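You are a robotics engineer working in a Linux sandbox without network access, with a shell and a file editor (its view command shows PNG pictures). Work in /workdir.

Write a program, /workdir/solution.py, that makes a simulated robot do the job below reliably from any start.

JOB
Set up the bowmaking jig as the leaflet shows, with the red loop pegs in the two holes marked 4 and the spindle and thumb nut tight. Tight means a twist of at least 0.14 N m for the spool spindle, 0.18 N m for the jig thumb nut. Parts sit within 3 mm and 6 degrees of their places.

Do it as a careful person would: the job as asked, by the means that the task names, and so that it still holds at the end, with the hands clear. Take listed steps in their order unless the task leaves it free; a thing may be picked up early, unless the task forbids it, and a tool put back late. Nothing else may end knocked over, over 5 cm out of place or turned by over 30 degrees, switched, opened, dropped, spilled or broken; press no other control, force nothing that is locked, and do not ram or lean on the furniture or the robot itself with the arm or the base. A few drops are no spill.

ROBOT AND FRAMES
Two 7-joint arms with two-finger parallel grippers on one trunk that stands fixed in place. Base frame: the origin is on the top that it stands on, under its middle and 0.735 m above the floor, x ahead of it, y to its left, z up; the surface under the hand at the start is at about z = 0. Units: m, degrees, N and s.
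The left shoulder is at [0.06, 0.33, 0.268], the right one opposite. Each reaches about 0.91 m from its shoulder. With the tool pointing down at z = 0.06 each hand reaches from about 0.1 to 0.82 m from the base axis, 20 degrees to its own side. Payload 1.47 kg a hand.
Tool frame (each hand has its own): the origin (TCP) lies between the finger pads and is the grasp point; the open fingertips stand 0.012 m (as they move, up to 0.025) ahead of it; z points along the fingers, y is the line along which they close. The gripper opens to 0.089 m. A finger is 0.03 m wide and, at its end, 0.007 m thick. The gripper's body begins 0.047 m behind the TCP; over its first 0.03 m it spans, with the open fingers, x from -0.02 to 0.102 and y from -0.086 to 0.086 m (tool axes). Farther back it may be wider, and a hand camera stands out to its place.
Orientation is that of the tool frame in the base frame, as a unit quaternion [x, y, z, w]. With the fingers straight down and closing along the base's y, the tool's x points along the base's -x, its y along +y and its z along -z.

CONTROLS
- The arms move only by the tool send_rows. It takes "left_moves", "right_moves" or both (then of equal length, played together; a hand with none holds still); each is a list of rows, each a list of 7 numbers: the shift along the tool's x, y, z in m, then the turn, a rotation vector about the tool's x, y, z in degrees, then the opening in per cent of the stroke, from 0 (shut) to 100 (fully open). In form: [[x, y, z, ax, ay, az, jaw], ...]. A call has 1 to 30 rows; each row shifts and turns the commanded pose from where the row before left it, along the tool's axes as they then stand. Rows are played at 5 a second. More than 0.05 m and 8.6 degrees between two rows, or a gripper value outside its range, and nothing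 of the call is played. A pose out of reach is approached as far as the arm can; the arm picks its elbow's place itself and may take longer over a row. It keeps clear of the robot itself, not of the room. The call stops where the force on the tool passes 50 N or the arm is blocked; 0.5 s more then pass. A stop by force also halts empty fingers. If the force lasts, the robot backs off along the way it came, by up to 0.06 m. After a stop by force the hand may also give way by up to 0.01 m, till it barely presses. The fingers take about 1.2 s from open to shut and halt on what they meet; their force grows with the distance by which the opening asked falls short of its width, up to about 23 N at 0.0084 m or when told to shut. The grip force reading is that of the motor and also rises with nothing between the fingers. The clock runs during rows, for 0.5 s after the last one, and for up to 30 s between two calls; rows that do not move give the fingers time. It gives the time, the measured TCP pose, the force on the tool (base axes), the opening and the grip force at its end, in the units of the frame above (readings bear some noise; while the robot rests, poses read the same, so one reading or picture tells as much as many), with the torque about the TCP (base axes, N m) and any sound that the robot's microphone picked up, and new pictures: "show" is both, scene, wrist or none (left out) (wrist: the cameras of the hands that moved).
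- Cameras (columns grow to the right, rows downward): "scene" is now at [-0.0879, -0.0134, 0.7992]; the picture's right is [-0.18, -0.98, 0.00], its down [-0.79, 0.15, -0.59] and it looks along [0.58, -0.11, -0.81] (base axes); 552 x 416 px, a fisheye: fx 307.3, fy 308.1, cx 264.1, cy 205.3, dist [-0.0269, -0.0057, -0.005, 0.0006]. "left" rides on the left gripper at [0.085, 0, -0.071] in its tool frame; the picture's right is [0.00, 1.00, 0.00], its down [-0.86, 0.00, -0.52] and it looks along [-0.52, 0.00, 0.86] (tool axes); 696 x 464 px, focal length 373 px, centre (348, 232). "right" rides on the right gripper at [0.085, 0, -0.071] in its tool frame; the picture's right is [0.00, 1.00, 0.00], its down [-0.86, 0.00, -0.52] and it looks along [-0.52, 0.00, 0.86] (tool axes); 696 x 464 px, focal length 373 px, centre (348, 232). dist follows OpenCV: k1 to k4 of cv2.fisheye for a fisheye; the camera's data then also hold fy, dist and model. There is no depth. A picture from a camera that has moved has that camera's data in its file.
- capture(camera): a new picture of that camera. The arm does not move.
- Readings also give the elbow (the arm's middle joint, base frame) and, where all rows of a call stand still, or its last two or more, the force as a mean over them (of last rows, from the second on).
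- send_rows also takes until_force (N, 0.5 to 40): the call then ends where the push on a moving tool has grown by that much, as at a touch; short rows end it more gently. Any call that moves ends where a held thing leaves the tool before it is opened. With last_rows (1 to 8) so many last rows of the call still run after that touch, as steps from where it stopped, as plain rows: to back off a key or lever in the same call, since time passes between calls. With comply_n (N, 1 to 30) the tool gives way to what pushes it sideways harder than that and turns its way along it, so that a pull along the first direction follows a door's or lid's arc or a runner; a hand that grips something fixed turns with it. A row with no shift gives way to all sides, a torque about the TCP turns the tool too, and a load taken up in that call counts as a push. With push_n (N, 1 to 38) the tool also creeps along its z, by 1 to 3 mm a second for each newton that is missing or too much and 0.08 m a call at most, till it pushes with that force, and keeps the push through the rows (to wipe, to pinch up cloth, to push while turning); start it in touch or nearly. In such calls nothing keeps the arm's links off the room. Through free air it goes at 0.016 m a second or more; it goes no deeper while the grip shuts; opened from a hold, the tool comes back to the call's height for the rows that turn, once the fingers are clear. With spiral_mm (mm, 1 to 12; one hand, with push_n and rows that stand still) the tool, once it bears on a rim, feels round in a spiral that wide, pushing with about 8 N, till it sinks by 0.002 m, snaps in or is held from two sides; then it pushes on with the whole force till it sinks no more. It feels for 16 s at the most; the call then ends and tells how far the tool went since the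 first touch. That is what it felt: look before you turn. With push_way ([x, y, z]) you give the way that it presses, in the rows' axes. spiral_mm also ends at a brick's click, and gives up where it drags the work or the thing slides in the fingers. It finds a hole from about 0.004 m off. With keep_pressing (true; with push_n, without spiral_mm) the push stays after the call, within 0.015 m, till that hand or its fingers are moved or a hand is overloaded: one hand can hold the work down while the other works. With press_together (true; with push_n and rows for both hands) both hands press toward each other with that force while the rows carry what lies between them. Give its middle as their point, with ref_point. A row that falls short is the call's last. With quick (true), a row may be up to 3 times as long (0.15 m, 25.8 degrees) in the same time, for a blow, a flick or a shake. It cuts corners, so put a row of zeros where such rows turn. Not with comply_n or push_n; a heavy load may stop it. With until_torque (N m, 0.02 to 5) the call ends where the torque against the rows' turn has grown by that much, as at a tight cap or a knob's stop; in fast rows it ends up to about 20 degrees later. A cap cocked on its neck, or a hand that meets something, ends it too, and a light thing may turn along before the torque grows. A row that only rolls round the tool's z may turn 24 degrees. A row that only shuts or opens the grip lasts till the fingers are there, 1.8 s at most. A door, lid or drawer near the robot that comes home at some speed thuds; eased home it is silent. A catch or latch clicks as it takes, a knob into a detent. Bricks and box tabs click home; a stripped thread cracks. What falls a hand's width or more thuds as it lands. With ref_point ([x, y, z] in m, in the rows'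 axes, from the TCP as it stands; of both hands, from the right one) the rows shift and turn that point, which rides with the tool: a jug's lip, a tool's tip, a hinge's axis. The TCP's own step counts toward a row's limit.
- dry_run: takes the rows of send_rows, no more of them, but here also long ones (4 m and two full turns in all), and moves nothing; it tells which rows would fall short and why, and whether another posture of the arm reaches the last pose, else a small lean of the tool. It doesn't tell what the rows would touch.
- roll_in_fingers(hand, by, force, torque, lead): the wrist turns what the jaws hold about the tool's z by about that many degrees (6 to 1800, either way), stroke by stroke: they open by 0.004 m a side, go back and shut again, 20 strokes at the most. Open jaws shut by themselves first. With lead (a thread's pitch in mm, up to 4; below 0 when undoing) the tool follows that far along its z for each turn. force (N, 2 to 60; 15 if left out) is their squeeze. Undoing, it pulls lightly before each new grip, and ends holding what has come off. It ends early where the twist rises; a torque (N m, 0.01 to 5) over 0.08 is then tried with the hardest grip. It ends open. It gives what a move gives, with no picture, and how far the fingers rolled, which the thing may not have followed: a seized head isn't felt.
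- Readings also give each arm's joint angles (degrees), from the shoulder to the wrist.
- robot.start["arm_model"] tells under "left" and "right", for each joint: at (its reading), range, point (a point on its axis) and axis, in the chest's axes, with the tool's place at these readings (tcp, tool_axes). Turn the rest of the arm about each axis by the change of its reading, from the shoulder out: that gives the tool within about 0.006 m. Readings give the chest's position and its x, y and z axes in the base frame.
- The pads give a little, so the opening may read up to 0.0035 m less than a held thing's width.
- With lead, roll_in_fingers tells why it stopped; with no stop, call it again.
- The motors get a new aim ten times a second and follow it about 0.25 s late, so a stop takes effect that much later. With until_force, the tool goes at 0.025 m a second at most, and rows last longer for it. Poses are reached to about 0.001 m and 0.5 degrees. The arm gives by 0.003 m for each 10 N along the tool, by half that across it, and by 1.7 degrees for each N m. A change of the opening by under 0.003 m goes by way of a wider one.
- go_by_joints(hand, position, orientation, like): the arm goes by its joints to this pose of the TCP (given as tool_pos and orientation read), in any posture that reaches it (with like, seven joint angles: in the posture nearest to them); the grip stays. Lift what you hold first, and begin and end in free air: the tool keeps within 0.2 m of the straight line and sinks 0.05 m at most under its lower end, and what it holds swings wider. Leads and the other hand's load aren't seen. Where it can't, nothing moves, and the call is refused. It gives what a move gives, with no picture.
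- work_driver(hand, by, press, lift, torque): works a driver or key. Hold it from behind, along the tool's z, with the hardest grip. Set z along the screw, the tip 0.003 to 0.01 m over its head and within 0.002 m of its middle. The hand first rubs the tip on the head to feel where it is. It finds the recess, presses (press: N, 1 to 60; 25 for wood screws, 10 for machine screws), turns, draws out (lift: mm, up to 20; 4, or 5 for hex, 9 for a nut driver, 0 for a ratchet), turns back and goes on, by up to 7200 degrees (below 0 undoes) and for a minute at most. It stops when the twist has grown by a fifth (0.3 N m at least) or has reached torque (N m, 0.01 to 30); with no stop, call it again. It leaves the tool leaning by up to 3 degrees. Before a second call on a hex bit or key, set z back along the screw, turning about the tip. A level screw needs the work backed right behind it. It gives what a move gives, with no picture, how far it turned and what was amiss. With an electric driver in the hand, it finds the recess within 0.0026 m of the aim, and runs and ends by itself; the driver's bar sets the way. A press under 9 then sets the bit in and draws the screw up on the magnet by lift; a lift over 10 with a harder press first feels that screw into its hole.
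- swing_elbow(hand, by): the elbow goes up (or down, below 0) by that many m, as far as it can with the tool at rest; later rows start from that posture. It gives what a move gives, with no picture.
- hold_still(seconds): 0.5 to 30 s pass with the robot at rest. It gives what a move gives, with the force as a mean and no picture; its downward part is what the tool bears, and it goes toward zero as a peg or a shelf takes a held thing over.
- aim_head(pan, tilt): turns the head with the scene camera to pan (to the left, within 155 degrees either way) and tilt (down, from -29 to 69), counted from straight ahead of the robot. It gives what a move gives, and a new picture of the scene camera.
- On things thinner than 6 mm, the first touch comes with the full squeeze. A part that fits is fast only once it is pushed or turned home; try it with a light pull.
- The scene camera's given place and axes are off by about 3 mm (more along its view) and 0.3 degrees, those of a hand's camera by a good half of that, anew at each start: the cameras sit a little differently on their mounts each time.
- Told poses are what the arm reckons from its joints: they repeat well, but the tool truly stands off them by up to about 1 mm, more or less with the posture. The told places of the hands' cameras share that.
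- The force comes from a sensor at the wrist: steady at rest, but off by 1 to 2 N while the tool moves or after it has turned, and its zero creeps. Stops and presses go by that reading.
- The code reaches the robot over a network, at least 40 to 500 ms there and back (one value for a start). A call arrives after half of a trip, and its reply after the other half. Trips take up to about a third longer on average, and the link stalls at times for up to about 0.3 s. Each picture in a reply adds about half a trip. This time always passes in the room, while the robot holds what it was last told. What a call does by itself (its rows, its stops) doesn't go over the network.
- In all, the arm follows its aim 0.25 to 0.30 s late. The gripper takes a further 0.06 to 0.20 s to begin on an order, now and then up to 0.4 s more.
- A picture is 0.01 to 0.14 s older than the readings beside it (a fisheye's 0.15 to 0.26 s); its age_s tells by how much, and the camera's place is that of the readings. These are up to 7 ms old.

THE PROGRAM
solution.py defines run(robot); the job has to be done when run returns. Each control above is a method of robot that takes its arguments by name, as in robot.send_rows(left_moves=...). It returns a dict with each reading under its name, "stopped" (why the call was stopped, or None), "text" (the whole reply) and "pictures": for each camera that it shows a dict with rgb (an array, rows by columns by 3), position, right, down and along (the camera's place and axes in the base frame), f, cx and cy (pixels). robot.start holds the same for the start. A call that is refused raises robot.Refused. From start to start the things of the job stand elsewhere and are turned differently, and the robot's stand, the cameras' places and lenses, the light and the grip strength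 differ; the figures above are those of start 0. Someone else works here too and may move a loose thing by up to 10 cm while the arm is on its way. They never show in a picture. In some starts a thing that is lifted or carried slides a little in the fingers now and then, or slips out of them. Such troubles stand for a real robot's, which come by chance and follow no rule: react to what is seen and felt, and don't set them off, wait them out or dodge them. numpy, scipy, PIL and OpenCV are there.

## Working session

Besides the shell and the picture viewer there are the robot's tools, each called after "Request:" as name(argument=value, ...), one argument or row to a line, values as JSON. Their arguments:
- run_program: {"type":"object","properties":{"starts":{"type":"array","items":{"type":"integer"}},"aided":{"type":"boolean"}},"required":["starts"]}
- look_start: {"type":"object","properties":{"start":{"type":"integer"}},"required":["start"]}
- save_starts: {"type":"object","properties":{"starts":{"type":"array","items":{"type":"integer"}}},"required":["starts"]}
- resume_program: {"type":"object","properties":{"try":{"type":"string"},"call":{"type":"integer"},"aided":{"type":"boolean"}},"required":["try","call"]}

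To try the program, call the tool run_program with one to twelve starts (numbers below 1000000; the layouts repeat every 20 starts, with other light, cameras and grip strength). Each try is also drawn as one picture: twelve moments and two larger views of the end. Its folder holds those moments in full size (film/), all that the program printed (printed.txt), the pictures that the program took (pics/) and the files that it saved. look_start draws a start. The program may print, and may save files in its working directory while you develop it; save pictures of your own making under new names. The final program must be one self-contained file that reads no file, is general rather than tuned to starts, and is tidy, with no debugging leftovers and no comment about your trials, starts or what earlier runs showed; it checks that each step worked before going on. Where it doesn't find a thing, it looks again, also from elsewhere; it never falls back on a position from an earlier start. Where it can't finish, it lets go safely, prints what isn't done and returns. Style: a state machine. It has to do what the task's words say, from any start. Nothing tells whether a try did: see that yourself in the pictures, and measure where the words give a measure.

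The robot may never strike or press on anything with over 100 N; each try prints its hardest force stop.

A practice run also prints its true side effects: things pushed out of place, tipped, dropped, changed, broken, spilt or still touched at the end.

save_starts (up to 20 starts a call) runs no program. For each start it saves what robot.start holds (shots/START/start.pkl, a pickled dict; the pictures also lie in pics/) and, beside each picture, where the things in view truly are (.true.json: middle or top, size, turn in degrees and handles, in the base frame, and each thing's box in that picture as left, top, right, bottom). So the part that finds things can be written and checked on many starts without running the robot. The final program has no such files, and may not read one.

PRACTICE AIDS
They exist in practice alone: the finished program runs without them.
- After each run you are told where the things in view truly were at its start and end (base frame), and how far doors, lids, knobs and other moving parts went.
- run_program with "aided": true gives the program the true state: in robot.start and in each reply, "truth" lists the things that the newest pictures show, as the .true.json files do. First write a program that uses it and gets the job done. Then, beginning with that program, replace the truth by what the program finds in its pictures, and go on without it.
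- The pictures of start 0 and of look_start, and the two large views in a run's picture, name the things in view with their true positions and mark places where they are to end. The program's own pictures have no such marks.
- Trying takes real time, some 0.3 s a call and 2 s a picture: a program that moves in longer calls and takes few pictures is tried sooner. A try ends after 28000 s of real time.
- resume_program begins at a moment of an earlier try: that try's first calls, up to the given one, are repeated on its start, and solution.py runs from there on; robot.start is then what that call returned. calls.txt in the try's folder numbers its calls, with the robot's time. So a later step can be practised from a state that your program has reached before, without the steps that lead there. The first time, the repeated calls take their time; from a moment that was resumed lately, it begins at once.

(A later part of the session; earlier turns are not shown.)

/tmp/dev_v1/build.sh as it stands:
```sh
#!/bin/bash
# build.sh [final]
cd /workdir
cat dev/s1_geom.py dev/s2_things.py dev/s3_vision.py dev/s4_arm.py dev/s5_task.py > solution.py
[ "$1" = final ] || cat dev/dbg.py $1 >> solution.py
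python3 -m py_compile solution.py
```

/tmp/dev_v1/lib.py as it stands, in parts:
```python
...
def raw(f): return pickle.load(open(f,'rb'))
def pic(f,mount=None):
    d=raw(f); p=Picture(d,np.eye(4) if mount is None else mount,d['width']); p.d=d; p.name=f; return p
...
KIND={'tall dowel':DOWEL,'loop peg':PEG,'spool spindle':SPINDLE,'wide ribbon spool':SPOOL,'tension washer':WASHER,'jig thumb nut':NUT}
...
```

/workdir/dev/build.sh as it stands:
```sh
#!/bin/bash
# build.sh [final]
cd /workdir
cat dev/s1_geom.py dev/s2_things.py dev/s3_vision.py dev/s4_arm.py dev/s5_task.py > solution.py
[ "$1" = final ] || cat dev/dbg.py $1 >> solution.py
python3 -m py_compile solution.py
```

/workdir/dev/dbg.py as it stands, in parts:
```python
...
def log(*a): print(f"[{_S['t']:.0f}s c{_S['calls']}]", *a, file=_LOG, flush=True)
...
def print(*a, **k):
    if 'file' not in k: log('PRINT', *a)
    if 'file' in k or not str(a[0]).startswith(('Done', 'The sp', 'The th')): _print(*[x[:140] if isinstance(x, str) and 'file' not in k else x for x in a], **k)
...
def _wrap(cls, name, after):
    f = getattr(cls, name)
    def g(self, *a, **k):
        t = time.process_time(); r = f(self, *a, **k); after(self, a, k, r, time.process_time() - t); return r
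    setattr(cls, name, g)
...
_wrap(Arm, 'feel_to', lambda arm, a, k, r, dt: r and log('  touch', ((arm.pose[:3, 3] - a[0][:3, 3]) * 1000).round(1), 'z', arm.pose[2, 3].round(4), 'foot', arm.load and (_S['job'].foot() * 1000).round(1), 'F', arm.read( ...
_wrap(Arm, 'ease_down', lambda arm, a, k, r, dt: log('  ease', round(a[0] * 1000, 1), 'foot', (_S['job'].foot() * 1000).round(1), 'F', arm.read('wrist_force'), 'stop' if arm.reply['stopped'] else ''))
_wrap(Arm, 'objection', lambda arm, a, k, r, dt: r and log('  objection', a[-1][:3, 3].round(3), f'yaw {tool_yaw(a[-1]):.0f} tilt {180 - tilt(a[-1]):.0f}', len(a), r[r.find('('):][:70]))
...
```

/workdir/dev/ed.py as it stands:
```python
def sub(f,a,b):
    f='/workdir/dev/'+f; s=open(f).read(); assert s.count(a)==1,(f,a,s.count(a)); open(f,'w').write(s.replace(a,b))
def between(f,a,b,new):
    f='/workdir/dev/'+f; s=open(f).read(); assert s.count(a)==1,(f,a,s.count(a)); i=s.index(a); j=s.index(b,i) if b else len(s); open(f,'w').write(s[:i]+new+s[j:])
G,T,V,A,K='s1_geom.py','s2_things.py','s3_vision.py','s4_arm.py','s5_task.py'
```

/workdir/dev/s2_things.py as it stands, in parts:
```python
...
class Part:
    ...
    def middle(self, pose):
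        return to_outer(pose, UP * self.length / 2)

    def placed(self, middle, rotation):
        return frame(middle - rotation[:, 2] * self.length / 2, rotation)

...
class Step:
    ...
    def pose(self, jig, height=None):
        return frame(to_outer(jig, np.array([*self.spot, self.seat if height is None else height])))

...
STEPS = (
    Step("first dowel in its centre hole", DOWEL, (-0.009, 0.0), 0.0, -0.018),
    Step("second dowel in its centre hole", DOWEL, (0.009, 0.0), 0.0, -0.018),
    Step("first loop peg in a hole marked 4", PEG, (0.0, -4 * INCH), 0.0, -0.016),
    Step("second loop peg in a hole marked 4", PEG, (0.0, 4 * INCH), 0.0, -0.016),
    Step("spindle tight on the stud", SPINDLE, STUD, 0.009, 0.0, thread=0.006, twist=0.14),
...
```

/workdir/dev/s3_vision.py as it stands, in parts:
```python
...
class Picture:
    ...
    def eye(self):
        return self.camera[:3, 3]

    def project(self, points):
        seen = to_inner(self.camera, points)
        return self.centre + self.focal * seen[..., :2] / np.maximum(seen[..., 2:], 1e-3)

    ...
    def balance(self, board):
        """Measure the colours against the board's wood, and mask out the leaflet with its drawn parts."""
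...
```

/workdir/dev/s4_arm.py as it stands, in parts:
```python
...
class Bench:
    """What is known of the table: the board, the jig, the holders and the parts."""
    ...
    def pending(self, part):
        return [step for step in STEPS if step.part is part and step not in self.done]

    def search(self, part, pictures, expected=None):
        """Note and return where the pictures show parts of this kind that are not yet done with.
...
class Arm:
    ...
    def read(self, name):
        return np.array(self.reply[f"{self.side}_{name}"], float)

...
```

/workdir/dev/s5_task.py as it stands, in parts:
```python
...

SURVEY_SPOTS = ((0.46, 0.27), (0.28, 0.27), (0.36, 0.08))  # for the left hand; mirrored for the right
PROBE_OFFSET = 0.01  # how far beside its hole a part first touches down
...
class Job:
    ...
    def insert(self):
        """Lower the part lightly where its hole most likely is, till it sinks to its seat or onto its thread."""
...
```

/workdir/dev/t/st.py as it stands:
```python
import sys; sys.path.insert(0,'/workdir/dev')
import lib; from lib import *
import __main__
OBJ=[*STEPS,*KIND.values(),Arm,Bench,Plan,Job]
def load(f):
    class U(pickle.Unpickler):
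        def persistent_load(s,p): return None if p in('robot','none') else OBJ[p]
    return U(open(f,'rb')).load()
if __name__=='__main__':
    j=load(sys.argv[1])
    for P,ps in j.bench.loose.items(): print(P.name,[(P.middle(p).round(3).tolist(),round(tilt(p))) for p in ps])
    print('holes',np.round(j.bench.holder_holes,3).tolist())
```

```bash
cd /workdir/dev; cat > t/srch.py <<'E'
import sys; sys.path.insert(0,'/workdir/dev')
import lib; from lib import *
from multiprocessing import Pool
CAL=pickle.load(open('/workdir/dev/cal.pk','rb'))
fp=lib.find_parts; last={}
def f(*a):
    r=fp(*a); last['q']=[round(float(q),2) for p,q in r]; return r
lib.find_parts=f
def one(r):
    P=[pic(f'{r}/p{i:03}.pkl') for i in range(1,7)]; b=Bench(CAL[r,'right'][0]); s=r[-12:]
    for p in P: p.mount=CAL[r,p.d['side']][1]; p.balance(b.board)
    for part in b.loose:
        b.search(part,P); T=[t for p in P for t in p.d['truth'] if KIND.get(t['name']) is part]
        e=[round(min(np.linalg.norm(part.middle(x)-t['centre']) for t in T)*1000) for x in b.loose[part]]
        bad=len(e)<len(b.pending(part)) or max(e)>6
        s+=f" {part.name[-3:]}{last['q']}{e}{' BAD' if bad else ''}"
    return s
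if __name__=='__main__':
    for s in Pool(2).imap(one,sorted(glob.glob('/workdir/runs/01[35]_start*'))): print(s,flush=True)
E
OMP_NUM_THREADS=1 OPENBLAS_NUM_THREADS=1 python3 t/srch.py
```

```text
/013_start11 wel[0.46, 0.32, 0.07][2, 1] peg[0.73, 0.71][2, 2] dle[0.7][1] ool[0.58][1] her[0.65, 0.09][1] nut[0.54][2]
/013_start16 wel[0.41, 0.28, 0.08][1, 1] peg[0.71, 0.65][2, 1] dle[0.61][2] ool[0.58][2] her[0.59, 0.38][1] nut[0.62][1]
/013_start19 wel[0.51, 0.32, 0.31][2, 12] BAD peg[0.72, 0.7][1, 1] dle[0.71][1] ool[0.51][3] her[0.51][1] nut[0.69][1]
s/013_start2 wel[0.5, 0.39, 0.11][4, 3] peg[0.69, 0.69][0, 0] dle[0.65][1] ool[0.54][1] her[0.57][2] nut[0.63][0]
/013_start21 wel[0.4, 0.24, 0.15][1] BAD peg[0.58, 0.55][1, 2] dle[0.59][1] ool[0.61][2] her[0.56, 0.11][2] nut[0.53][1]
/013_start27 wel[0.52, 0.46, 0.12][1, 1] peg[0.75, 0.75][2, 1] dle[0.67][2] ool[0.5][2] her[0.57][2] nut[0.62][1]
s/013_start3 wel[0.39, 0.27, 0.1][2, 1] peg[0.64, 0.64][1, 2] dle[0.45, 0.15][1] ool[0.5][2] her[0.52, 0.11][2] nut[0.54][2]
/013_start33 wel[0.46, 0.28, 0.1][1, 1] peg[0.72, 0.71][2, 2] dle[0.69][2] ool[0.58][2] her[0.62, 0.13][2] nut[0.67][2]
s/013_start4 wel[0.47, 0.3, 0.3][1, 1] peg[0.71, 0.68][0, 1] dle[0.67][1] ool[0.55][1] her[0.65][2] nut[0.68][2]
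s/013_start5 wel[0.42, 0.29, 0.12][1, 2] peg[0.69, 0.68][2, 2] dle[0.71][2] ool[0.64][3] her[0.66][2] nut[0.69][2]
s/013_start6 wel[0.47, 0.28, 0.11][1, 2] peg[0.61, 0.59][2, 2] dle[0.6, 0.14][2] ool[0.53][2] her[0.49][2] nut[0.51][2]
s/013_start8 wel[0.4, 0.29, 0.1][1, 2] peg[0.68, 0.66][2, 2] dle[0.61][2] ool[0.61][1] her[0.64, 0.31][2] nut[0.6][2]
/015_start10 wel[0.35, 0.22, 0.13][4] BAD peg[0.56, 0.54][2, 2] dle[0.46][1] ool[0.46][1] her[0.57, 0.11][1] nut[0.42][1]
/015_start12 wel[0.54, 0.3, 0.12][8, 3] BAD peg[0.75, 0.69][2, 1] dle[0.57, 0.14][1] ool[0.51][1] her[0.59, 0.12][2] nut[0.62][2]
/015_start14 wel[0.44, 0.35, 0.14][1, 1] peg[0.64, 0.64][1, 1] dle[0.65][1] ool[0.53][1] her[0.57, 0.27][1] nut[0.52][1]
/015_start15 wel[0.55, 0.37, 0.13][2, 4] peg[0.7, 0.63][2, 1] dle[0.5][3] ool[0.51][2] her[0.61, 0.18][2] nut[0.25][7] BAD
/015_start24 wel[0.51, 0.31, 0.14][1, 1] peg[0.68, 0.64][1, 1] dle[0.61][2] ool[0.5][2] her[0.6][2] nut[0.57][1]
/015_start26 wel[0.52, 0.35, 0.1][2, 1] peg[0.7, 0.68][2, 2] dle[0.63, 0.16][2] ool[0.55][1] her[0.61][2] nut[0.53][2]
/015_start31 wel[0.42, 0.32, 0.14][6, 5] peg[0.69, 0.69][1, 1] dle[0.66][1] ool[0.54][1] her[0.63][1] nut[0.5][1]
/015_start36 wel[0.49, 0.32, 0.14][1, 9] BAD peg[0.7, 0.57][1, 0] dle[0.62][1] ool[0.64][1] her[0.64][1] nut[0.6][0]
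/015_start41 wel[0.53, 0.35, 0.11][1, 1] peg[0.69, 0.69][3, 0] dle[0.68, 0.0][2] ool[0.62][4] her[0.6, 0.4][2] nut[0.62][1]
/015_start53 wel[0.32, 0.18, 0.09][3] BAD peg[0.64, 0.6][2, 2] dle[0.66, 0.07][2] ool[0.52][1] her[0.62, 0.17][1] nut[0.56][1]
s/015_start7 wel[0.47, 0.4, 0.11][1, 1] peg[0.71, 0.68][1, 1] dle[0.63][1] ool[0.52][3] her[0.64, 0.12][1] nut[0.62][2]
s/015_start9 wel[0.48, 0.42, 0.16][1, 0] peg[0.67, 0.65][1, 0] dle[0.67][1] ool[0.56][1] her[0.57, 0.14][1] nut[0.66][1]
```

```bash
cd /workdir/dev; python3 - <<'E'
from ed import *
sub(K,'SURVEY_SPOTS = ((0.46, 0.27), (0.28, 0.27), (0.36, 0.08))','SURVEY_SPOTS = ((0.56, 0.27), (0.45, 0.29), (0.28, 0.27), (0.36, 0.08))')
E
cat > t/loc.py <<'E'
import sys,re; sys.path.insert(0,'/workdir/dev')
import lib; from lib import *
from multiprocessing import Pool
fp=lib.find_parts; last={}
def f(*a):
    r=fp(*a); last['q']=[round(float(q),2) for p,q in r]; return r
lib.find_parts=f
def cases(pat):
    for r in sorted(glob.glob('/workdir/runs/'+pat)):
        st=None; ps=[]
        for l in open(r+'/log.txt'):
            t=l.split('] ',1)[-1]; m=re.match(r'([A-Z_]{4,})',t)
            if m: st=m[1]; ps=[] if st=='LOCATE' else ps
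            m=re.search(r'look (p\d+)',t)
            if m and st=='LOCATE':
                ps.append(f'{r}/{m[1]}.pkl')
                if len(ps)==2: yield list(ps)
def one(fs):
    P=[pic(f,raw(f)['mount']) for f in fs]; d=P[1].d; b=Bench(d['board']); b.jig=d['jig']; b.done=list(STEPS[:d['step']]); part=STEPS[d['step']].part
    if len(sys.argv)>2 and part.name not in sys.argv[2]: return None
    if 'start53' in fs[0] and int(fs[0][-7:-4])>80: b.done=[s for s in STEPS if s is not STEPS[1]]
    for p in P: p.balance(b.board)
    T=[t for p in P for t in p.d['truth'] if KIND.get(t['name']) is part]
    if not T: return fs[0]+' no truth'
    t=min(T,key=lambda t:np.linalg.norm(P[1].project(np.array(t['centre']))-P[1].centre))
    exp=part.placed(np.array(t['centre'])+[.003,.002,0],np.eye(3))
    seen=b.search(part,P,exp)
    e=[round(min(np.linalg.norm(part.middle(x)-t['centre']) for t in T)*1000,1) for x in seen]
    bad=len(e)<len(b.pending(part)) or max(e)>4
    return f"{fs[0][-20:]} {part.name} {last['q']} {e}"+(' BAD' if bad else '') if bad or len(sys.argv)>2 else None
if __name__=='__main__':
    C=list(cases(sys.argv[1])); print(len(C))
    for s in Pool(2).imap(one,C):
        if s: print(s,flush=True)
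E
export OMP_NUM_THREADS=1 OPENBLAS_NUM_THREADS=1; time python3 t/loc.py '01[35]_start*'
```

```text
208
013_start21/p053.pkl loop peg [0.52] [np.float64(1.8)] BAD
015_start41/p025.pkl loop peg [0.55, 0.51] [np.float64(9.2), np.float64(5.3)] BAD
015_start41/p052.pkl loop peg [0.59] [np.float64(0.7)] BAD
/015_start9/p022.pkl dowel [0.51, 0.09, 0.08] [np.float64(1.4)] BAD
real	2m32.618s
user	4m52.761s
sys	0m7.621s
```

```bash
cd /workdir/dev; cat t/plan.py; export OMP_NUM_THREADS=1 OPENBLAS_NUM_THREADS=1; (python3 t/plan.py 0 1 2 3 4 5 6 7 8 9 > /tmp/pa.txt 2>&1 &  python3 t/plan.py 10 11 12 13 14 15 16 17 18 19 > /tmp/pb.txt 2>&1; wait); cat /tmp/pa.txt /tmp/pb.txt | cut -c1-260 | head -70
```

```text
sys=__import__('sys'); sys.path.insert(0,'/workdir/dev')
from lib import *
import json
class R: pass
for s in map(int,sys.argv[1:]):
    r=R(); r.start=raw(f'/workdir/shots/{s}/start.pkl')
    T={(t['name'],tuple(t['centre'])):t for f in glob.glob(f'/workdir/shots/{s}/pics/*.true.json') for t in json.load(open(f))['things']}.values()
    j=[t for t in T if t['name']=='bowmaking jig'][0]['centre']; jig=frame([j[0],j[1]+.04,JIG_TOP])
    arms=[Arm(r,'right'),Arm(r,'left')]; b=Bench(jig)
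    for a in arms: a.jig=jig
    for t in T:
        if t['name'] in KIND:
            P=KIND[t['name']]; b.note(P,b.loose[P]+[P.placed(np.array(t["centre"]),turn([0,-t["tilt"],0]))])
    out=[]
    for st in STEPS:
        if not b.loose[st.part]: out.append('?'); b.done.append(st); continue
        pose=min(b.loose[st.part],key=lambda p:distance(p,st.pose(jig))); t0=time.time()
        p=Planner(b,st,pose,[]).plan(arms)
        if p is None: out.append(f'{st.part.name} NONE {pose[:3,3].round(2)} {time.time()-t0:.0f}s')
        else:
            g=(to_inner(p.grasp,to_outer(p.pose,UP*st.part.grip))*1000).round().astype(int)
            v=next(viewpoints(p.arm,b,st.part.middle(pose),0.3),None)
            out.append(f"{st.part.name[:4]} {p.arm.side[0]} {tool_yaw(p.grasp):.0f}/{180-tilt(p.grasp):.0f} g{g[0]},{g[2]}>"+('' if p.to_seat else f'TABLE{p.target[:2,3].round(2)}t{tilt(p.target):.0f} ')+f"{tool_yaw(frame(UP,p.rotation)):.0f}/{180-tilt(frame(UP,p.rotation)):.0f}"+(f' {time.time()-t0:.0f}s' if time.time()-t0>4 else '')+(' NOVIEW' if v is None else ''))
        b.forget(st.part,pose); b.done.append(st)
    print(s,' | '.join(out),flush=True)
0 dowe l -15/0 g0,12>0/0 | dowe l 0/0 g-6,12>0/0 | loop r 60/0 g0,12>0/0 | loop l -30/0 g0,12>0/0 | spin r 0/0 g0,12>0/0 | spoo r 30/0 g0,9>0/0 | wash r 15/0 g0,22>0/0 | thum r 0/0 g0,21>0/0
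1 dowe l -15/0 g0,12>0/0 | dowe l -15/0 g-6,12>0/0 | loop r 60/0 g0,12>0/0 | loop l -45/0 g0,12>0/0 | spin r 75/0 g0,12>0/0 | spoo r -30/0 g0,9>0/0 | wash l 15/0 g0,22>0/0 | thum l -75/0 g0,21>0/0
2 dowe l -30/0 g0,12>0/0 | dowe l -15/0 g-6,12>0/0 | loop r 60/0 g0,12>0/0 | loop l -45/0 g0,12>0/0 | spin r 30/0 g0,12>0/0 | spoo r -15/0 g0,9>0/0 | wash r 75/0 g0,22>0/0 | thum r 60/0 g0,21>0/0
3 dowe l 0/0 g0,12>0/0 | dowe l 0/0 g-6,12>0/0 | loop l -30/0 g0,12>0/0 | loop l -15/0 g0,12>0/0 | spin r 60/0 g0,12>0/0 | spoo r 15/0 g0,9>0/0 | wash r 15/0 g0,22>0/0 | thum r 165/0 g0,21>0/0
4 dowe l -15/0 g0,12>0/0 | dowe l -15/0 g-6,12>0/0 | loop r 60/0 g0,12>0/0 | loop l -45/0 g0,12>0/0 | spin l -15/0 g0,12>0/0 | spoo r -15/0 g0,9>0/0 | wash l 0/24 g0,22>TABLE[ 0.24 -0.06]t0 -60/0 | thum l -30/0 g0,21>0/0
5 dowe l 0/0 g0,12>0/0 | dowe l 0/0 g-6,12>0/0 | loop r 75/0 g0,12>0/0 | loop l -30/0 g0,12>0/0 | spin r 0/0 g0,12>0/0 | spoo l 0/1 g0,9>TABLE[ 0.24 -0.06]t15 -60/0 | wash r 15/0 g0,22>0/0 | thum r 75/0 g0,21>0/0
6 dowe l -15/0 g0,12>0/0 | dowe l 0/0 g-6,12>0/0 | loop r 60/0 g0,12>0/0 | loop l -30/0 g0,12>0/0 | spin l 0/56 g-11,15>TABLE[ 0.24 -0.03]t0 -90/45 | spoo r 15/0 g0,9>0/0 | wash r 75/0 g0,22>0/0 | thum l -60/0 g0,21>0/0
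7 dowe l -15/0 g0,12>0/0 | dowe l 0/0 g-6,12>0/0 | loop r 60/0 g0,12>0/0 | loop l -30/0 g0,12>0/0 | spin r 0/0 g0,12>0/0 | spoo r 90/0 g0,9>0/0 | wash r 15/0 g0,22>0/0 | thum r 45/0 g0,21>0/0
8 dowe l 0/0 g0,12>0/0 | dowe l 0/0 g-6,12>0/0 | loop l -30/0 g0,12>0/0 | loop l -15/0 g0,12>0/0 | spin r 75/0 g0,12>0/0 | spoo r 0/0 g0,9>0/0 | wash r 0/10 g0,23>TABLE[0.29 0.  ]t15 60/0 | thum r 45/0 g0,21>0/0
9 dowe l -15/0 g0,12>0/0 | dowe l 0/0 g-6,12>0/0 | loop r 60/0 g0,12>0/0 | loop l -30/0 g0,12>0/0 | spin r 15/0 g0,12>0/0 | spoo r 15/0 g0,9>0/0 | wash r 75/0 g0,22>0/0 | thum r 0/0 g0,21>0/0
10 dowe l 0/0 g0,12>0/0 | dowe l 0/0 g-6,12>0/0 | loop r 75/0 g0,12>0/0 | loop l -30/0 g0,12>0/0 | spin r 75/0 g0,12>0/0 | spoo r 60/0 g0,9>0/0 | wash r 0/0 g0,22>0/0 | thum r 15/0 g0,21>0/0
11 dowe l 0/0 g0,12>0/0 | dowe l 0/0 g-6,12>0/0 | loop r 75/0 g0,12>0/0 | loop l -30/0 g0,12>0/0 | spin r 0/0 g0,12>0/0 | spoo r 15/0 g0,9>0/0 | wash r 0/0 g0,22>0/0 | thum l 0/12 g0,22>TABLE[ 0.26 -0.04]t30 -90/0
12 dowe l 0/0 g0,12>0/0 | dowe l 15/0 g-6,12>0/0 | loop l -30/0 g0,12>0/0 | loop l -15/0 g0,12>0/0 | spin r 30/0 g0,12>0/0 | spoo r 15/0 g0,9>0/0 | wash r 60/0 g0,22>0/0 | thum r 75/0 g0,21>0/0
13 dowe l -15/0 g0,12>0/0 | dowe l 0/0 g-6,12>0/0 | loop r 60/0 g0,12>0/0 | loop l -30/0 g0,12>0/0 | spin r -15/0 g0,12>0/0 | spoo r 60/0 g0,9>0/0 | wash r 30/0 g0,22>0/0 | thum r 75/0 g0,21>0/0
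14 dowe l -15/0 g0,12>0/0 | dowe l -15/0 g-6,12>0/0 | loop r 60/0 g0,12>0/0 | loop l -45/0 g0,12>0/0 | spin r 30/0 g0,12>0/0 | spoo l -60/0 g0,9>0/0 | wash r 45/0 g0,22>0/0 | thum r -15/0 g0,21>0/0
15 dowe l -15/0 g0,12>0/0 | dowe l -15/0 g-6,12>0/0 | loop r 60/0 g0,12>0/0 | loop l -45/0 g0,12>0/0 | spin l -45/0 g0,12>0/0 | spoo r 0/0 g0,9>0/0 | wash r 60/0 g0,22>0/0 | thum r -120/0 g0,21>0/0
16 dowe l 0/0 g0,12>0/0 | dowe l 15/0 g-6,12>0/0 | loop l -30/0 g0,12>0/0 | loop l -15/15 g0,12>0/15 | spin r 60/0 g0,12>0/0 | spoo r 60/0 g0,9>0/0 | wash r 75/0 g0,22>0/0 | thum r 30/0 g0,21>0/0
17 dowe l -15/0 g0,12>0/0 | dowe l 0/0 g-6,12>0/0 | loop r 60/0 g0,12>0/0 | loop l -30/0 g0,12>0/0 | spin r 15/0 g0,12>0/0 | spoo l -30/0 g0,9>0/0 | wash r 90/0 g0,22>0/0 | thum r -75/0 g0,21>0/0
18 dowe l 0/0 g0,12>0/0 | dowe l 0/0 g-6,12>0/0 | loop l -30/0 g0,12>0/0 | loop l -15/0 g0,12>0/0 | spin r 15/0 g0,12>0/0 | spoo l -60/0 g0,9>0/0 | wash r 75/0 g0,22>0/0 | thum r 0/0 g0,21>0/0
19 dowe l -15/0 g0,12>0/0 | dowe l -15/0 g-6,12>0/0 | loop r 60/0 g0,12>0/0 | loop l -45/0 g0,12>0/0 | spin r -15/0 g0,12>0/0 | spoo r 60/0 g0,9>0/0 | wash l -60/0 g0,22>0/0 | thum r -15/15 g6,22>TABLE[ 0.46 -0.42]t15 0/0
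```

```bash
cd /workdir; python3 - <<'E'
import sys; sys.path.insert(0,'dev')
from ed import *
sub('dbg.py',"""_wrap(Arm, 'ease_down'""","""_wrap(Arm, 'travel', lambda arm, a, k, r, dt: log('  travelled', arm.pose[:3, 3].round(3), 'F', arm.read('wrist_force')))
_wrap(Arm, 'ease_down'""")
sub('t/st.py',"    print('holes',np.round(j.bench.holder_holes,3).tolist())\n","")
E
dev/build.sh
```

```text
(no output)
```

Request:
run_program(
  starts=[24,41,53,26,17,18,44,25,28,39],
  aided=true,
)

```text
start 24: the program ran to its end; ended at 1366 s after 623 calls; force stops 0; side effects: none; picture: runs/016_start24/film.png
truly, at the start (base frame, m): tall dowel middle [0.431, 0.26, 0.072], turned -90.0 degrees; tall dowel middle [0.431, 0.2, 0.072], turned -90.0 degrees; loop peg middle [0.261, 0.13, 0.047], turned -90.0 degrees; loop peg middle [0.261, 0.07, 0.047], turned -90.0 degrees; wide ribbon spool middle [0.39, -0.449, 0.03], turned -141.0 degrees; tension washer middle [0.153, -0.192, 0.011], turned -28.0 degrees; spool spindle middle [0.198, -0.25, 0.047], turned 75.0 degrees; jig thumb nut middle [0.202, -0.325, 0.015], turned 141.0 degrees; bowmaking jig middle [0.38, -0.06, 0.027], turned -90.0 degrees; jig project board middle [0.448, -0.06, 0.015], turned -90.0 degrees; leaflet middle [0.634, -0.06, 0.142], turned -90.0 degrees
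truly, at the end (base frame, m): tall dowel middle [0.389, -0.02, 0.078], turned -75.0 degrees; tall dowel middle [0.371, -0.02, 0.078], turned -76.0 degrees; loop peg middle [0.38, 0.081, 0.053], turned -45.0 degrees; loop peg middle [0.38, -0.121, 0.053], turned -149.0 degrees; wide ribbon spool middle [0.38, -0.205, 0.071], turned -131.0 degrees; tension washer middle [0.38, -0.205, 0.097], turned -39.0 degrees; spool spindle middle [0.38, -0.205, 0.074], turned -15.0 degrees; jig thumb nut middle [0.38, -0.205, 0.107], turned 123.0 degrees; thin jute mesh roll middle [0.588, 0.52, 0.031], turned 0.0 degrees
The jig is set up.

start 41: the program ran to its end; ended at 1535 s after 723 calls; force stops 0; side effects: none; picture: runs/016_start41/film.png
truly, at the start (base frame, m): tall dowel middle [0.431, 0.26, 0.072], turned -90.0 degrees; tall dowel middle [0.431, 0.2, 0.072], turned -90.0 degrees; loop peg middle [0.261, 0.13, 0.047], turned -90.0 degrees; loop peg middle [0.261, 0.07, 0.047], turned -90.0 degrees; wide ribbon spool middle [0.32, -0.438, 0.03], turned 84.0 degrees; tension washer middle [0.173, -0.292, 0.014], turned 25.0 degrees; spool spindle middle [0.504, -0.048, 0.047], turned -169.0 degrees; jig thumb nut middle [0.265, -0.281, 0.015], turned 61.0 degrees; bowmaking jig middle [0.38, -0.06, 0.027], turned -90.0 degrees; jig project board middle [0.448, -0.06, 0.015], turned -90.0 degrees; leaflet middle [0.634, -0.06, 0.142], turned -90.0 degrees
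truly, at the end (base frame, m): tall dowel middle [0.389, -0.02, 0.078], turned -76.0 degrees; tall dowel middle [0.371, -0.02, 0.078], turned -75.0 degrees; loop peg middle [0.381, 0.082, 0.053], turned -45.0 degrees; loop peg middle [0.38, -0.122, 0.053], turned -148.0 degrees; wide ribbon spool middle [0.38, -0.205, 0.071], turned 124.0 degrees; tension washer middle [0.379, -0.205, 0.097], turned 27.0 degrees; jig thumb nut middle [0.38, -0.205, 0.107], turned -51.0 degrees; thin jute mesh roll middle [0.588, 0.52, 0.031], turned 0.0 degrees
MEASURE: the part slipped out of the fingers
CHOOSE: the washer cannot be gripped where it is
CHOOSE: the washer cannot be gripped where it is
MEASURE: the part slipped out of the fingers
The jig is set up.

start 53: the program ran to its end; ended at 1153 s after 468 calls; force stops 0; side effects: none; picture: runs/016_start53/film.png
truly, at the start (base frame, m): tall dowel middle [0.431, 0.31, 0.072], turned -90.0 degrees; tall dowel middle [0.431, 0.25, 0.072], turned -90.0 degrees; loop peg middle [0.261, 0.18, 0.047], turned -90.0 degrees; loop peg middle [0.261, 0.12, 0.047], turned -90.0 degrees; wide ribbon spool middle [0.179, -0.07, 0.03], turned 85.0 degrees; tension washer middle [0.236, -0.2, 0.014], turned -2.0 degrees; spool spindle middle [0.361, -0.394, 0.047], turned -9.0 degrees; jig thumb nut middle [0.185, 0.008, 0.015], turned 118.0 degrees; bowmaking jig middle [0.38, -0.01, 0.027], turned -90.0 degrees; jig project board middle [0.448, -0.01, 0.015], turned -90.0 degrees; leaflet middle [0.634, -0.01, 0.142], turned -90.0 degrees
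truly, at the end (base frame, m): tall dowel middle [0.371, 0.03, 0.078], turned -90.0 degrees; tall dowel middle [0.389, 0.03, 0.078], turned -75.0 degrees; loop peg middle [0.381, 0.132, 0.053], turned -60.0 degrees; loop peg middle [0.38, -0.071, 0.053], turned -150.0 degrees; wide ribbon spool middle [0.381, -0.155, 0.071], turned 21.0 degrees; tension washer middle [0.379, -0.155, 0.097], turned 54.0 degrees; spool spindle middle [0.38, -0.155, 0.074], turned 6.0 degrees; jig thumb nut middle [0.38, -0.155, 0.107], turned 20.0 degrees; thin jute mesh roll middle [0.588, 0.57, 0.031], turned 0.0 degrees
The jig is set up.

start 26: the program ran to its end; ended at 1735 s after 834 calls; force stops 0; side effects: none; picture: runs/016_start26/film.png
truly, at the start (base frame, m): tall dowel middle [0.431, 0.31, 0.072], turned -90.0 degrees; tall dowel middle [0.431, 0.25, 0.072], turned -90.0 degrees; loop peg middle [0.261, 0.18, 0.047], turned -90.0 degrees; loop peg middle [0.261, 0.12, 0.047], turned -90.0 degrees; wide ribbon spool middle [0.355, -0.275, 0.03], turned 166.0 degrees; tension washer middle [0.265, 0.232, 0.014], turned 6.0 degrees; spool spindle middle [0.088, -0.182, 0.011], turned -138.0 degrees; jig thumb nut middle [0.241, -0.219, 0.015], turned -41.0 degrees; bowmaking jig middle [0.38, -0.01, 0.027], turned -90.0 degrees; jig project board middle [0.448, -0.01, 0.015], turned -90.0 degrees; leaflet middle [0.634, -0.01, 0.142], turned -90.0 degrees
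truly, at the end (base frame, m): tall dowel middle [0.389, 0.03, 0.078], turned -90.0 degrees; tall dowel middle [0.371, 0.03, 0.078], turned -75.0 degrees; loop peg middle [0.38, 0.132, 0.053], turned -60.0 degrees; loop peg middle [0.379, -0.071, 0.053], turned -150.0 degrees; wide ribbon spool middle [0.38, -0.155, 0.071], turned 148.0 degrees; tension washer middle [0.38, -0.155, 0.097], turned -74.0 degrees; spool spindle middle [0.379, -0.155, 0.074], turned 45.0 degrees; jig thumb nut middle [0.379, -0.155, 0.107], turned -2.0 degrees; thin jute mesh roll middle [0.588, 0.57, 0.031], turned 0.0 degrees
SET_DOWN: left hand would fall short: row 2, 3, 4, 5, 6, 7, 8, 9, 10, 11, 12 (row 2: the arm would meet the other arm; short by 0.019 m and 
RECOVER: left hand would fall short: row 2, 3, 4, 5, 6, 7, 8, 9, 10, 11, 12 (row 2: the arm would meet the other arm; short by 0.022 m and 2
RECOVER: left hand would fall short: row 2, 3, 4, 5, 6, 7, 8, 9, 10, 11, 12 (row 2: the arm would meet the other arm; short by 0.019 m and 2
INSERT: the part does not go in
The jig is set up.

start 17: the program ran to its end; ended at 1376 s after 535 calls; force stops 0; side effects: none; picture: runs/016_start17/film.png
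truly, at the start (base frame, m): tall dowel middle [0.431, 0.31, 0.072], turned -90.0 degrees; tall dowel middle [0.431, 0.25, 0.072], turned -90.0 degrees; loop peg middle [0.261, 0.18, 0.047], turned -90.0 degrees; loop peg middle [0.261, 0.12, 0.047], turned -90.0 degrees; wide ribbon spool middle [0.215, -0.254, 0.03], turned 105.0 degrees; tension washer middle [0.493, -0.139, 0.014], turned 178.0 degrees; spool spindle middle [0.386, -0.279, 0.047], turned -173.0 degrees; jig thumb nut middle [0.344, -0.232, 0.015], turned -175.0 degrees; bowmaking jig middle [0.38, -0.01, 0.027], turned -90.0 degrees; leaflet middle [0.634, -0.01, 0.142], turned -90.0 degrees; jig project board middle [0.448, -0.01, 0.015], turned -90.0 degrees
truly, at the end (base frame, m): tall dowel middle [0.389, 0.029, 0.078], turned -90.0 degrees; tall dowel middle [0.372, 0.03, 0.078], turned -75.0 degrees; loop peg middle [0.38, 0.131, 0.053], turned -59.0 degrees; loop peg middle [0.38, -0.072, 0.053], turned -150.0 degrees; wide ribbon spool middle [0.38, -0.156, 0.071], turned 105.0 degrees; tension washer middle [0.38, -0.156, 0.097], turned 51.0 degrees; spool spindle middle [0.38, -0.155, 0.074], turned 174.0 degrees; jig thumb nut middle [0.38, -0.155, 0.107], turned -119.0 degrees; thin jute mesh roll middle [0.588, 0.57, 0.031], turned 0.0 degrees
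The jig is set up.

start 18: the program ran to its end; ended at 1427 s after 568 calls; force stops 0; side effects: none; picture: runs/016_start18/film.png
truly, at the start (base frame, m): tall dowel middle [0.481, 0.36, 0.072], turned -90.0 degrees; tall dowel middle [0.481, 0.3, 0.072], turned -90.0 degrees; loop peg middle [0.311, 0.23, 0.047], turned -90.0 degrees; loop peg middle [0.311, 0.17, 0.047], turned -90.0 degrees; wide ribbon spool middle [0.245, -0.224, 0.03], turned -106.0 degrees; tension washer middle [0.534, -0.177, 0.014], turned 45.0 degrees; spool spindle middle [0.436, -0.207, 0.047], turned -180.0 degrees; jig thumb nut middle [0.498, -0.309, 0.015], turned -143.0 degrees; bowmaking jig middle [0.431, 0.04, 0.027], turned -90.0 degrees; jig project board middle [0.498, 0.04, 0.015], turned -90.0 degrees; leaflet middle [0.684, 0.04, 0.142], turned -90.0 degrees
truly, at the end (base frame, m): tall dowel middle [0.421, 0.08, 0.078], turned -120.0 degrees; tall dowel middle [0.439, 0.08, 0.078], turned -88.0 degrees; loop peg middle [0.43, 0.181, 0.053], turned -78.0 degrees; loop peg middle [0.43, -0.022, 0.053], turned -60.0 degrees; wide ribbon spool middle [0.431, -0.105, 0.071], turned -51.0 degrees; tension washer middle [0.429, -0.105, 0.097], turned -36.0 degrees; spool spindle middle [0.43, -0.105, 0.074], turned 165.0 degrees; jig thumb nut middle [0.43, -0.105, 0.107], turned -168.0 degrees; thin jute mesh roll middle [0.638, 0.62, 0.031], turned 0.0 degrees; bowmaking jig middle [0.43, 0.04, 0.027], turned -90.0 degrees
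MEASURE: the part slipped out of the fingers
CHOOSE: no dowel is in sight
The jig is set up.

start 44: the program ran to its end; ended at 1517 s after 648 calls; force stops 0; side effects: none; picture: runs/016_start44/film.png
truly, at the start (base frame, m): tall dowel middle [0.431, 0.26, 0.072], turned -90.0 degrees; tall dowel middle [0.431, 0.2, 0.072], turned -90.0 degrees; loop peg middle [0.261, 0.13, 0.047], turned -90.0 degrees; loop peg middle [0.261, 0.07, 0.047], turned -90.0 degrees; wide ribbon spool middle [0.39, -0.449, 0.03], turned -141.0 degrees; tension washer middle [0.153, -0.192, 0.011], turned -28.0 degrees; spool spindle middle [0.198, -0.25, 0.047], turned 75.0 degrees; jig thumb nut middle [0.202, -0.325, 0.015], turned 141.0 degrees; bowmaking jig middle [0.38, -0.06, 0.027], turned -90.0 degrees; jig project board middle [0.448, -0.06, 0.015], turned -90.0 degrees; leaflet middle [0.634, -0.06, 0.142], turned -90.0 degrees
truly, at the end (base frame, m): tall dowel middle [0.39, -0.02, 0.078], turned -75.0 degrees; tall dowel middle [0.372, -0.02, 0.078], turned -75.0 degrees; loop peg middle [0.38, 0.082, 0.053], turned -45.0 degrees; loop peg middle [0.38, -0.122, 0.053], turned -150.0 degrees; wide ribbon spool middle [0.38, -0.205, 0.071], turned -131.0 degrees; tension washer middle [0.38, -0.205, 0.097], turned -63.0 degrees; spool spindle middle [0.38, -0.205, 0.074], turned -15.0 degrees; jig thumb nut middle [0.38, -0.205, 0.107], turned 120.0 degrees; thin jute mesh roll middle [0.588, 0.52, 0.031], turned 0.0 degrees
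The jig is set up.

start 25: the program ran to its end; ended at 1250 s after 551 calls; force stops 0; side effects: none; picture: runs/016_start25/film.png
truly, at the start (base frame, m): tall dowel middle [0.431, 0.36, 0.072], turned -90.0 degrees; tall dowel middle [0.431, 0.3, 0.072], turned -90.0 degrees; loop peg middle [0.261, 0.23, 0.047], turned -90.0 degrees; loop peg middle [0.261, 0.17, 0.047], turned -90.0 degrees; wide ribbon spool middle [0.148, -0.134, 0.027], turned -116.0 degrees; tension washer middle [0.381, -0.217, 0.014], turned -8.0 degrees; spool spindle middle [0.361, -0.298, 0.047], turned -51.0 degrees; jig thumb nut middle [0.274, 0.028, 0.015], turned 52.0 degrees; bowmaking jig middle [0.381, 0.04, 0.027], turned -90.0 degrees; jig project board middle [0.448, 0.04, 0.015], turned -90.0 degrees; leaflet middle [0.634, 0.04, 0.142], turned -90.0 degrees
truly, at the end (base frame, m): tall dowel middle [0.39, 0.08, 0.078], turned -90.0 degrees; tall dowel middle [0.372, 0.08, 0.078], turned -89.0 degrees; loop peg middle [0.381, 0.182, 0.053], turned -59.0 degrees; loop peg middle [0.381, -0.022, 0.053], turned -166.0 degrees; wide ribbon spool middle [0.381, -0.104, 0.071], turned -129.0 degrees; tension washer middle [0.38, -0.104, 0.097], turned -46.0 degrees; spool spindle middle [0.38, -0.105, 0.074], turned -55.0 degrees; jig thumb nut middle [0.38, -0.105, 0.107], turned -56.0 degrees; thin jute mesh roll middle [0.588, 0.62, 0.031], turned 0.0 degrees; bowmaking jig middle [0.381, 0.04, 0.027], turned -90.0 degrees
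MEASURE: the part slipped out of the fingers
The jig is set up.

start 28: the program ran to its end; ended at 1383 s after 596 calls; force stops 0; side effects: none; picture: runs/016_start28/film.png
truly, at the start (base frame, m): tall dowel middle [0.481, 0.36, 0.072], turned -90.0 degrees; tall dowel middle [0.481, 0.3, 0.072], turned -90.0 degrees; loop peg middle [0.311, 0.23, 0.047], turned -90.0 degrees; loop peg middle [0.311, 0.17, 0.047], turned -90.0 degrees; wide ribbon spool middle [0.515, -0.345, 0.03], turned -18.0 degrees; tension washer middle [0.204, 0.018, 0.011], turned -86.0 degrees; spool spindle middle [0.55, 0.054, 0.047], turned 38.0 degrees; jig thumb nut middle [0.265, -0.155, 0.015], turned 75.0 degrees; bowmaking jig middle [0.431, 0.04, 0.027], turned -90.0 degrees; jig project board middle [0.498, 0.04, 0.015], turned -90.0 degrees; leaflet middle [0.684, 0.04, 0.142], turned -90.0 degrees
truly, at the end (base frame, m): tall dowel middle [0.439, 0.08, 0.078], turned -90.0 degrees; tall dowel middle [0.421, 0.08, 0.078], turned -90.0 degrees; loop peg middle [0.431, 0.182, 0.053], turned -75.0 degrees; loop peg middle [0.43, -0.022, 0.053], turned -59.0 degrees; wide ribbon spool middle [0.431, -0.105, 0.071], turned -26.0 degrees; tension washer middle [0.43, -0.105, 0.097], turned -77.0 degrees; spool spindle middle [0.43, -0.105, 0.074], turned -36.0 degrees; jig thumb nut middle [0.43, -0.105, 0.107], turned -5.0 degrees; thin jute mesh roll middle [0.638, 0.62, 0.031], turned 0.0 degrees; bowmaking jig middle [0.43, 0.04, 0.027], turned -90.0 degrees
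PICK: the right arm fell short
MEASURE: the part slipped out of the fingers
The jig is set up.

start 39: the program ran to its end; ended at 1321 s after 499 calls; force stops 0; side effects: none; picture: runs/016_start39/film.png
truly, at the start (base frame, m): tall dowel middle [0.431, 0.26, 0.072], turned -90.0 degrees; tall dowel middle [0.431, 0.2, 0.072], turned -90.0 degrees; loop peg middle [0.261, 0.13, 0.047], turned -90.0 degrees; loop peg middle [0.261, 0.07, 0.047], turned -90.0 degrees; wide ribbon spool middle [0.217, -0.046, 0.03], turned -44.0 degrees; tension washer middle [0.252, -0.278, 0.014], turned -36.0 degrees; spool spindle middle [0.302, -0.412, 0.047], turned 28.0 degrees; jig thumb nut middle [0.25, -0.385, 0.015], turned -149.0 degrees; bowmaking jig middle [0.38, -0.06, 0.027], turned -90.0 degrees; jig project board middle [0.448, -0.06, 0.015], turned -90.0 degrees; leaflet middle [0.634, -0.06, 0.142], turned -90.0 degrees
truly, at the end (base frame, m): tall dowel middle [0.389, -0.02, 0.078], turned -76.0 degrees; tall dowel middle [0.371, -0.02, 0.078], turned -76.0 degrees; loop peg middle [0.38, 0.081, 0.053], turned -45.0 degrees; loop peg middle [0.38, -0.122, 0.053], turned -151.0 degrees; wide ribbon spool middle [0.38, -0.206, 0.071], turned -142.0 degrees; tension washer middle [0.379, -0.205, 0.097], turned -58.0 degrees; spool spindle middle [0.379, -0.205, 0.074], turned 42.0 degrees; jig thumb nut middle [0.379, -0.205, 0.107], turned -159.0 degrees; thin jute mesh roll middle [0.588, 0.52, 0.031], turned 0.0 degrees
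The jig is set up.
```

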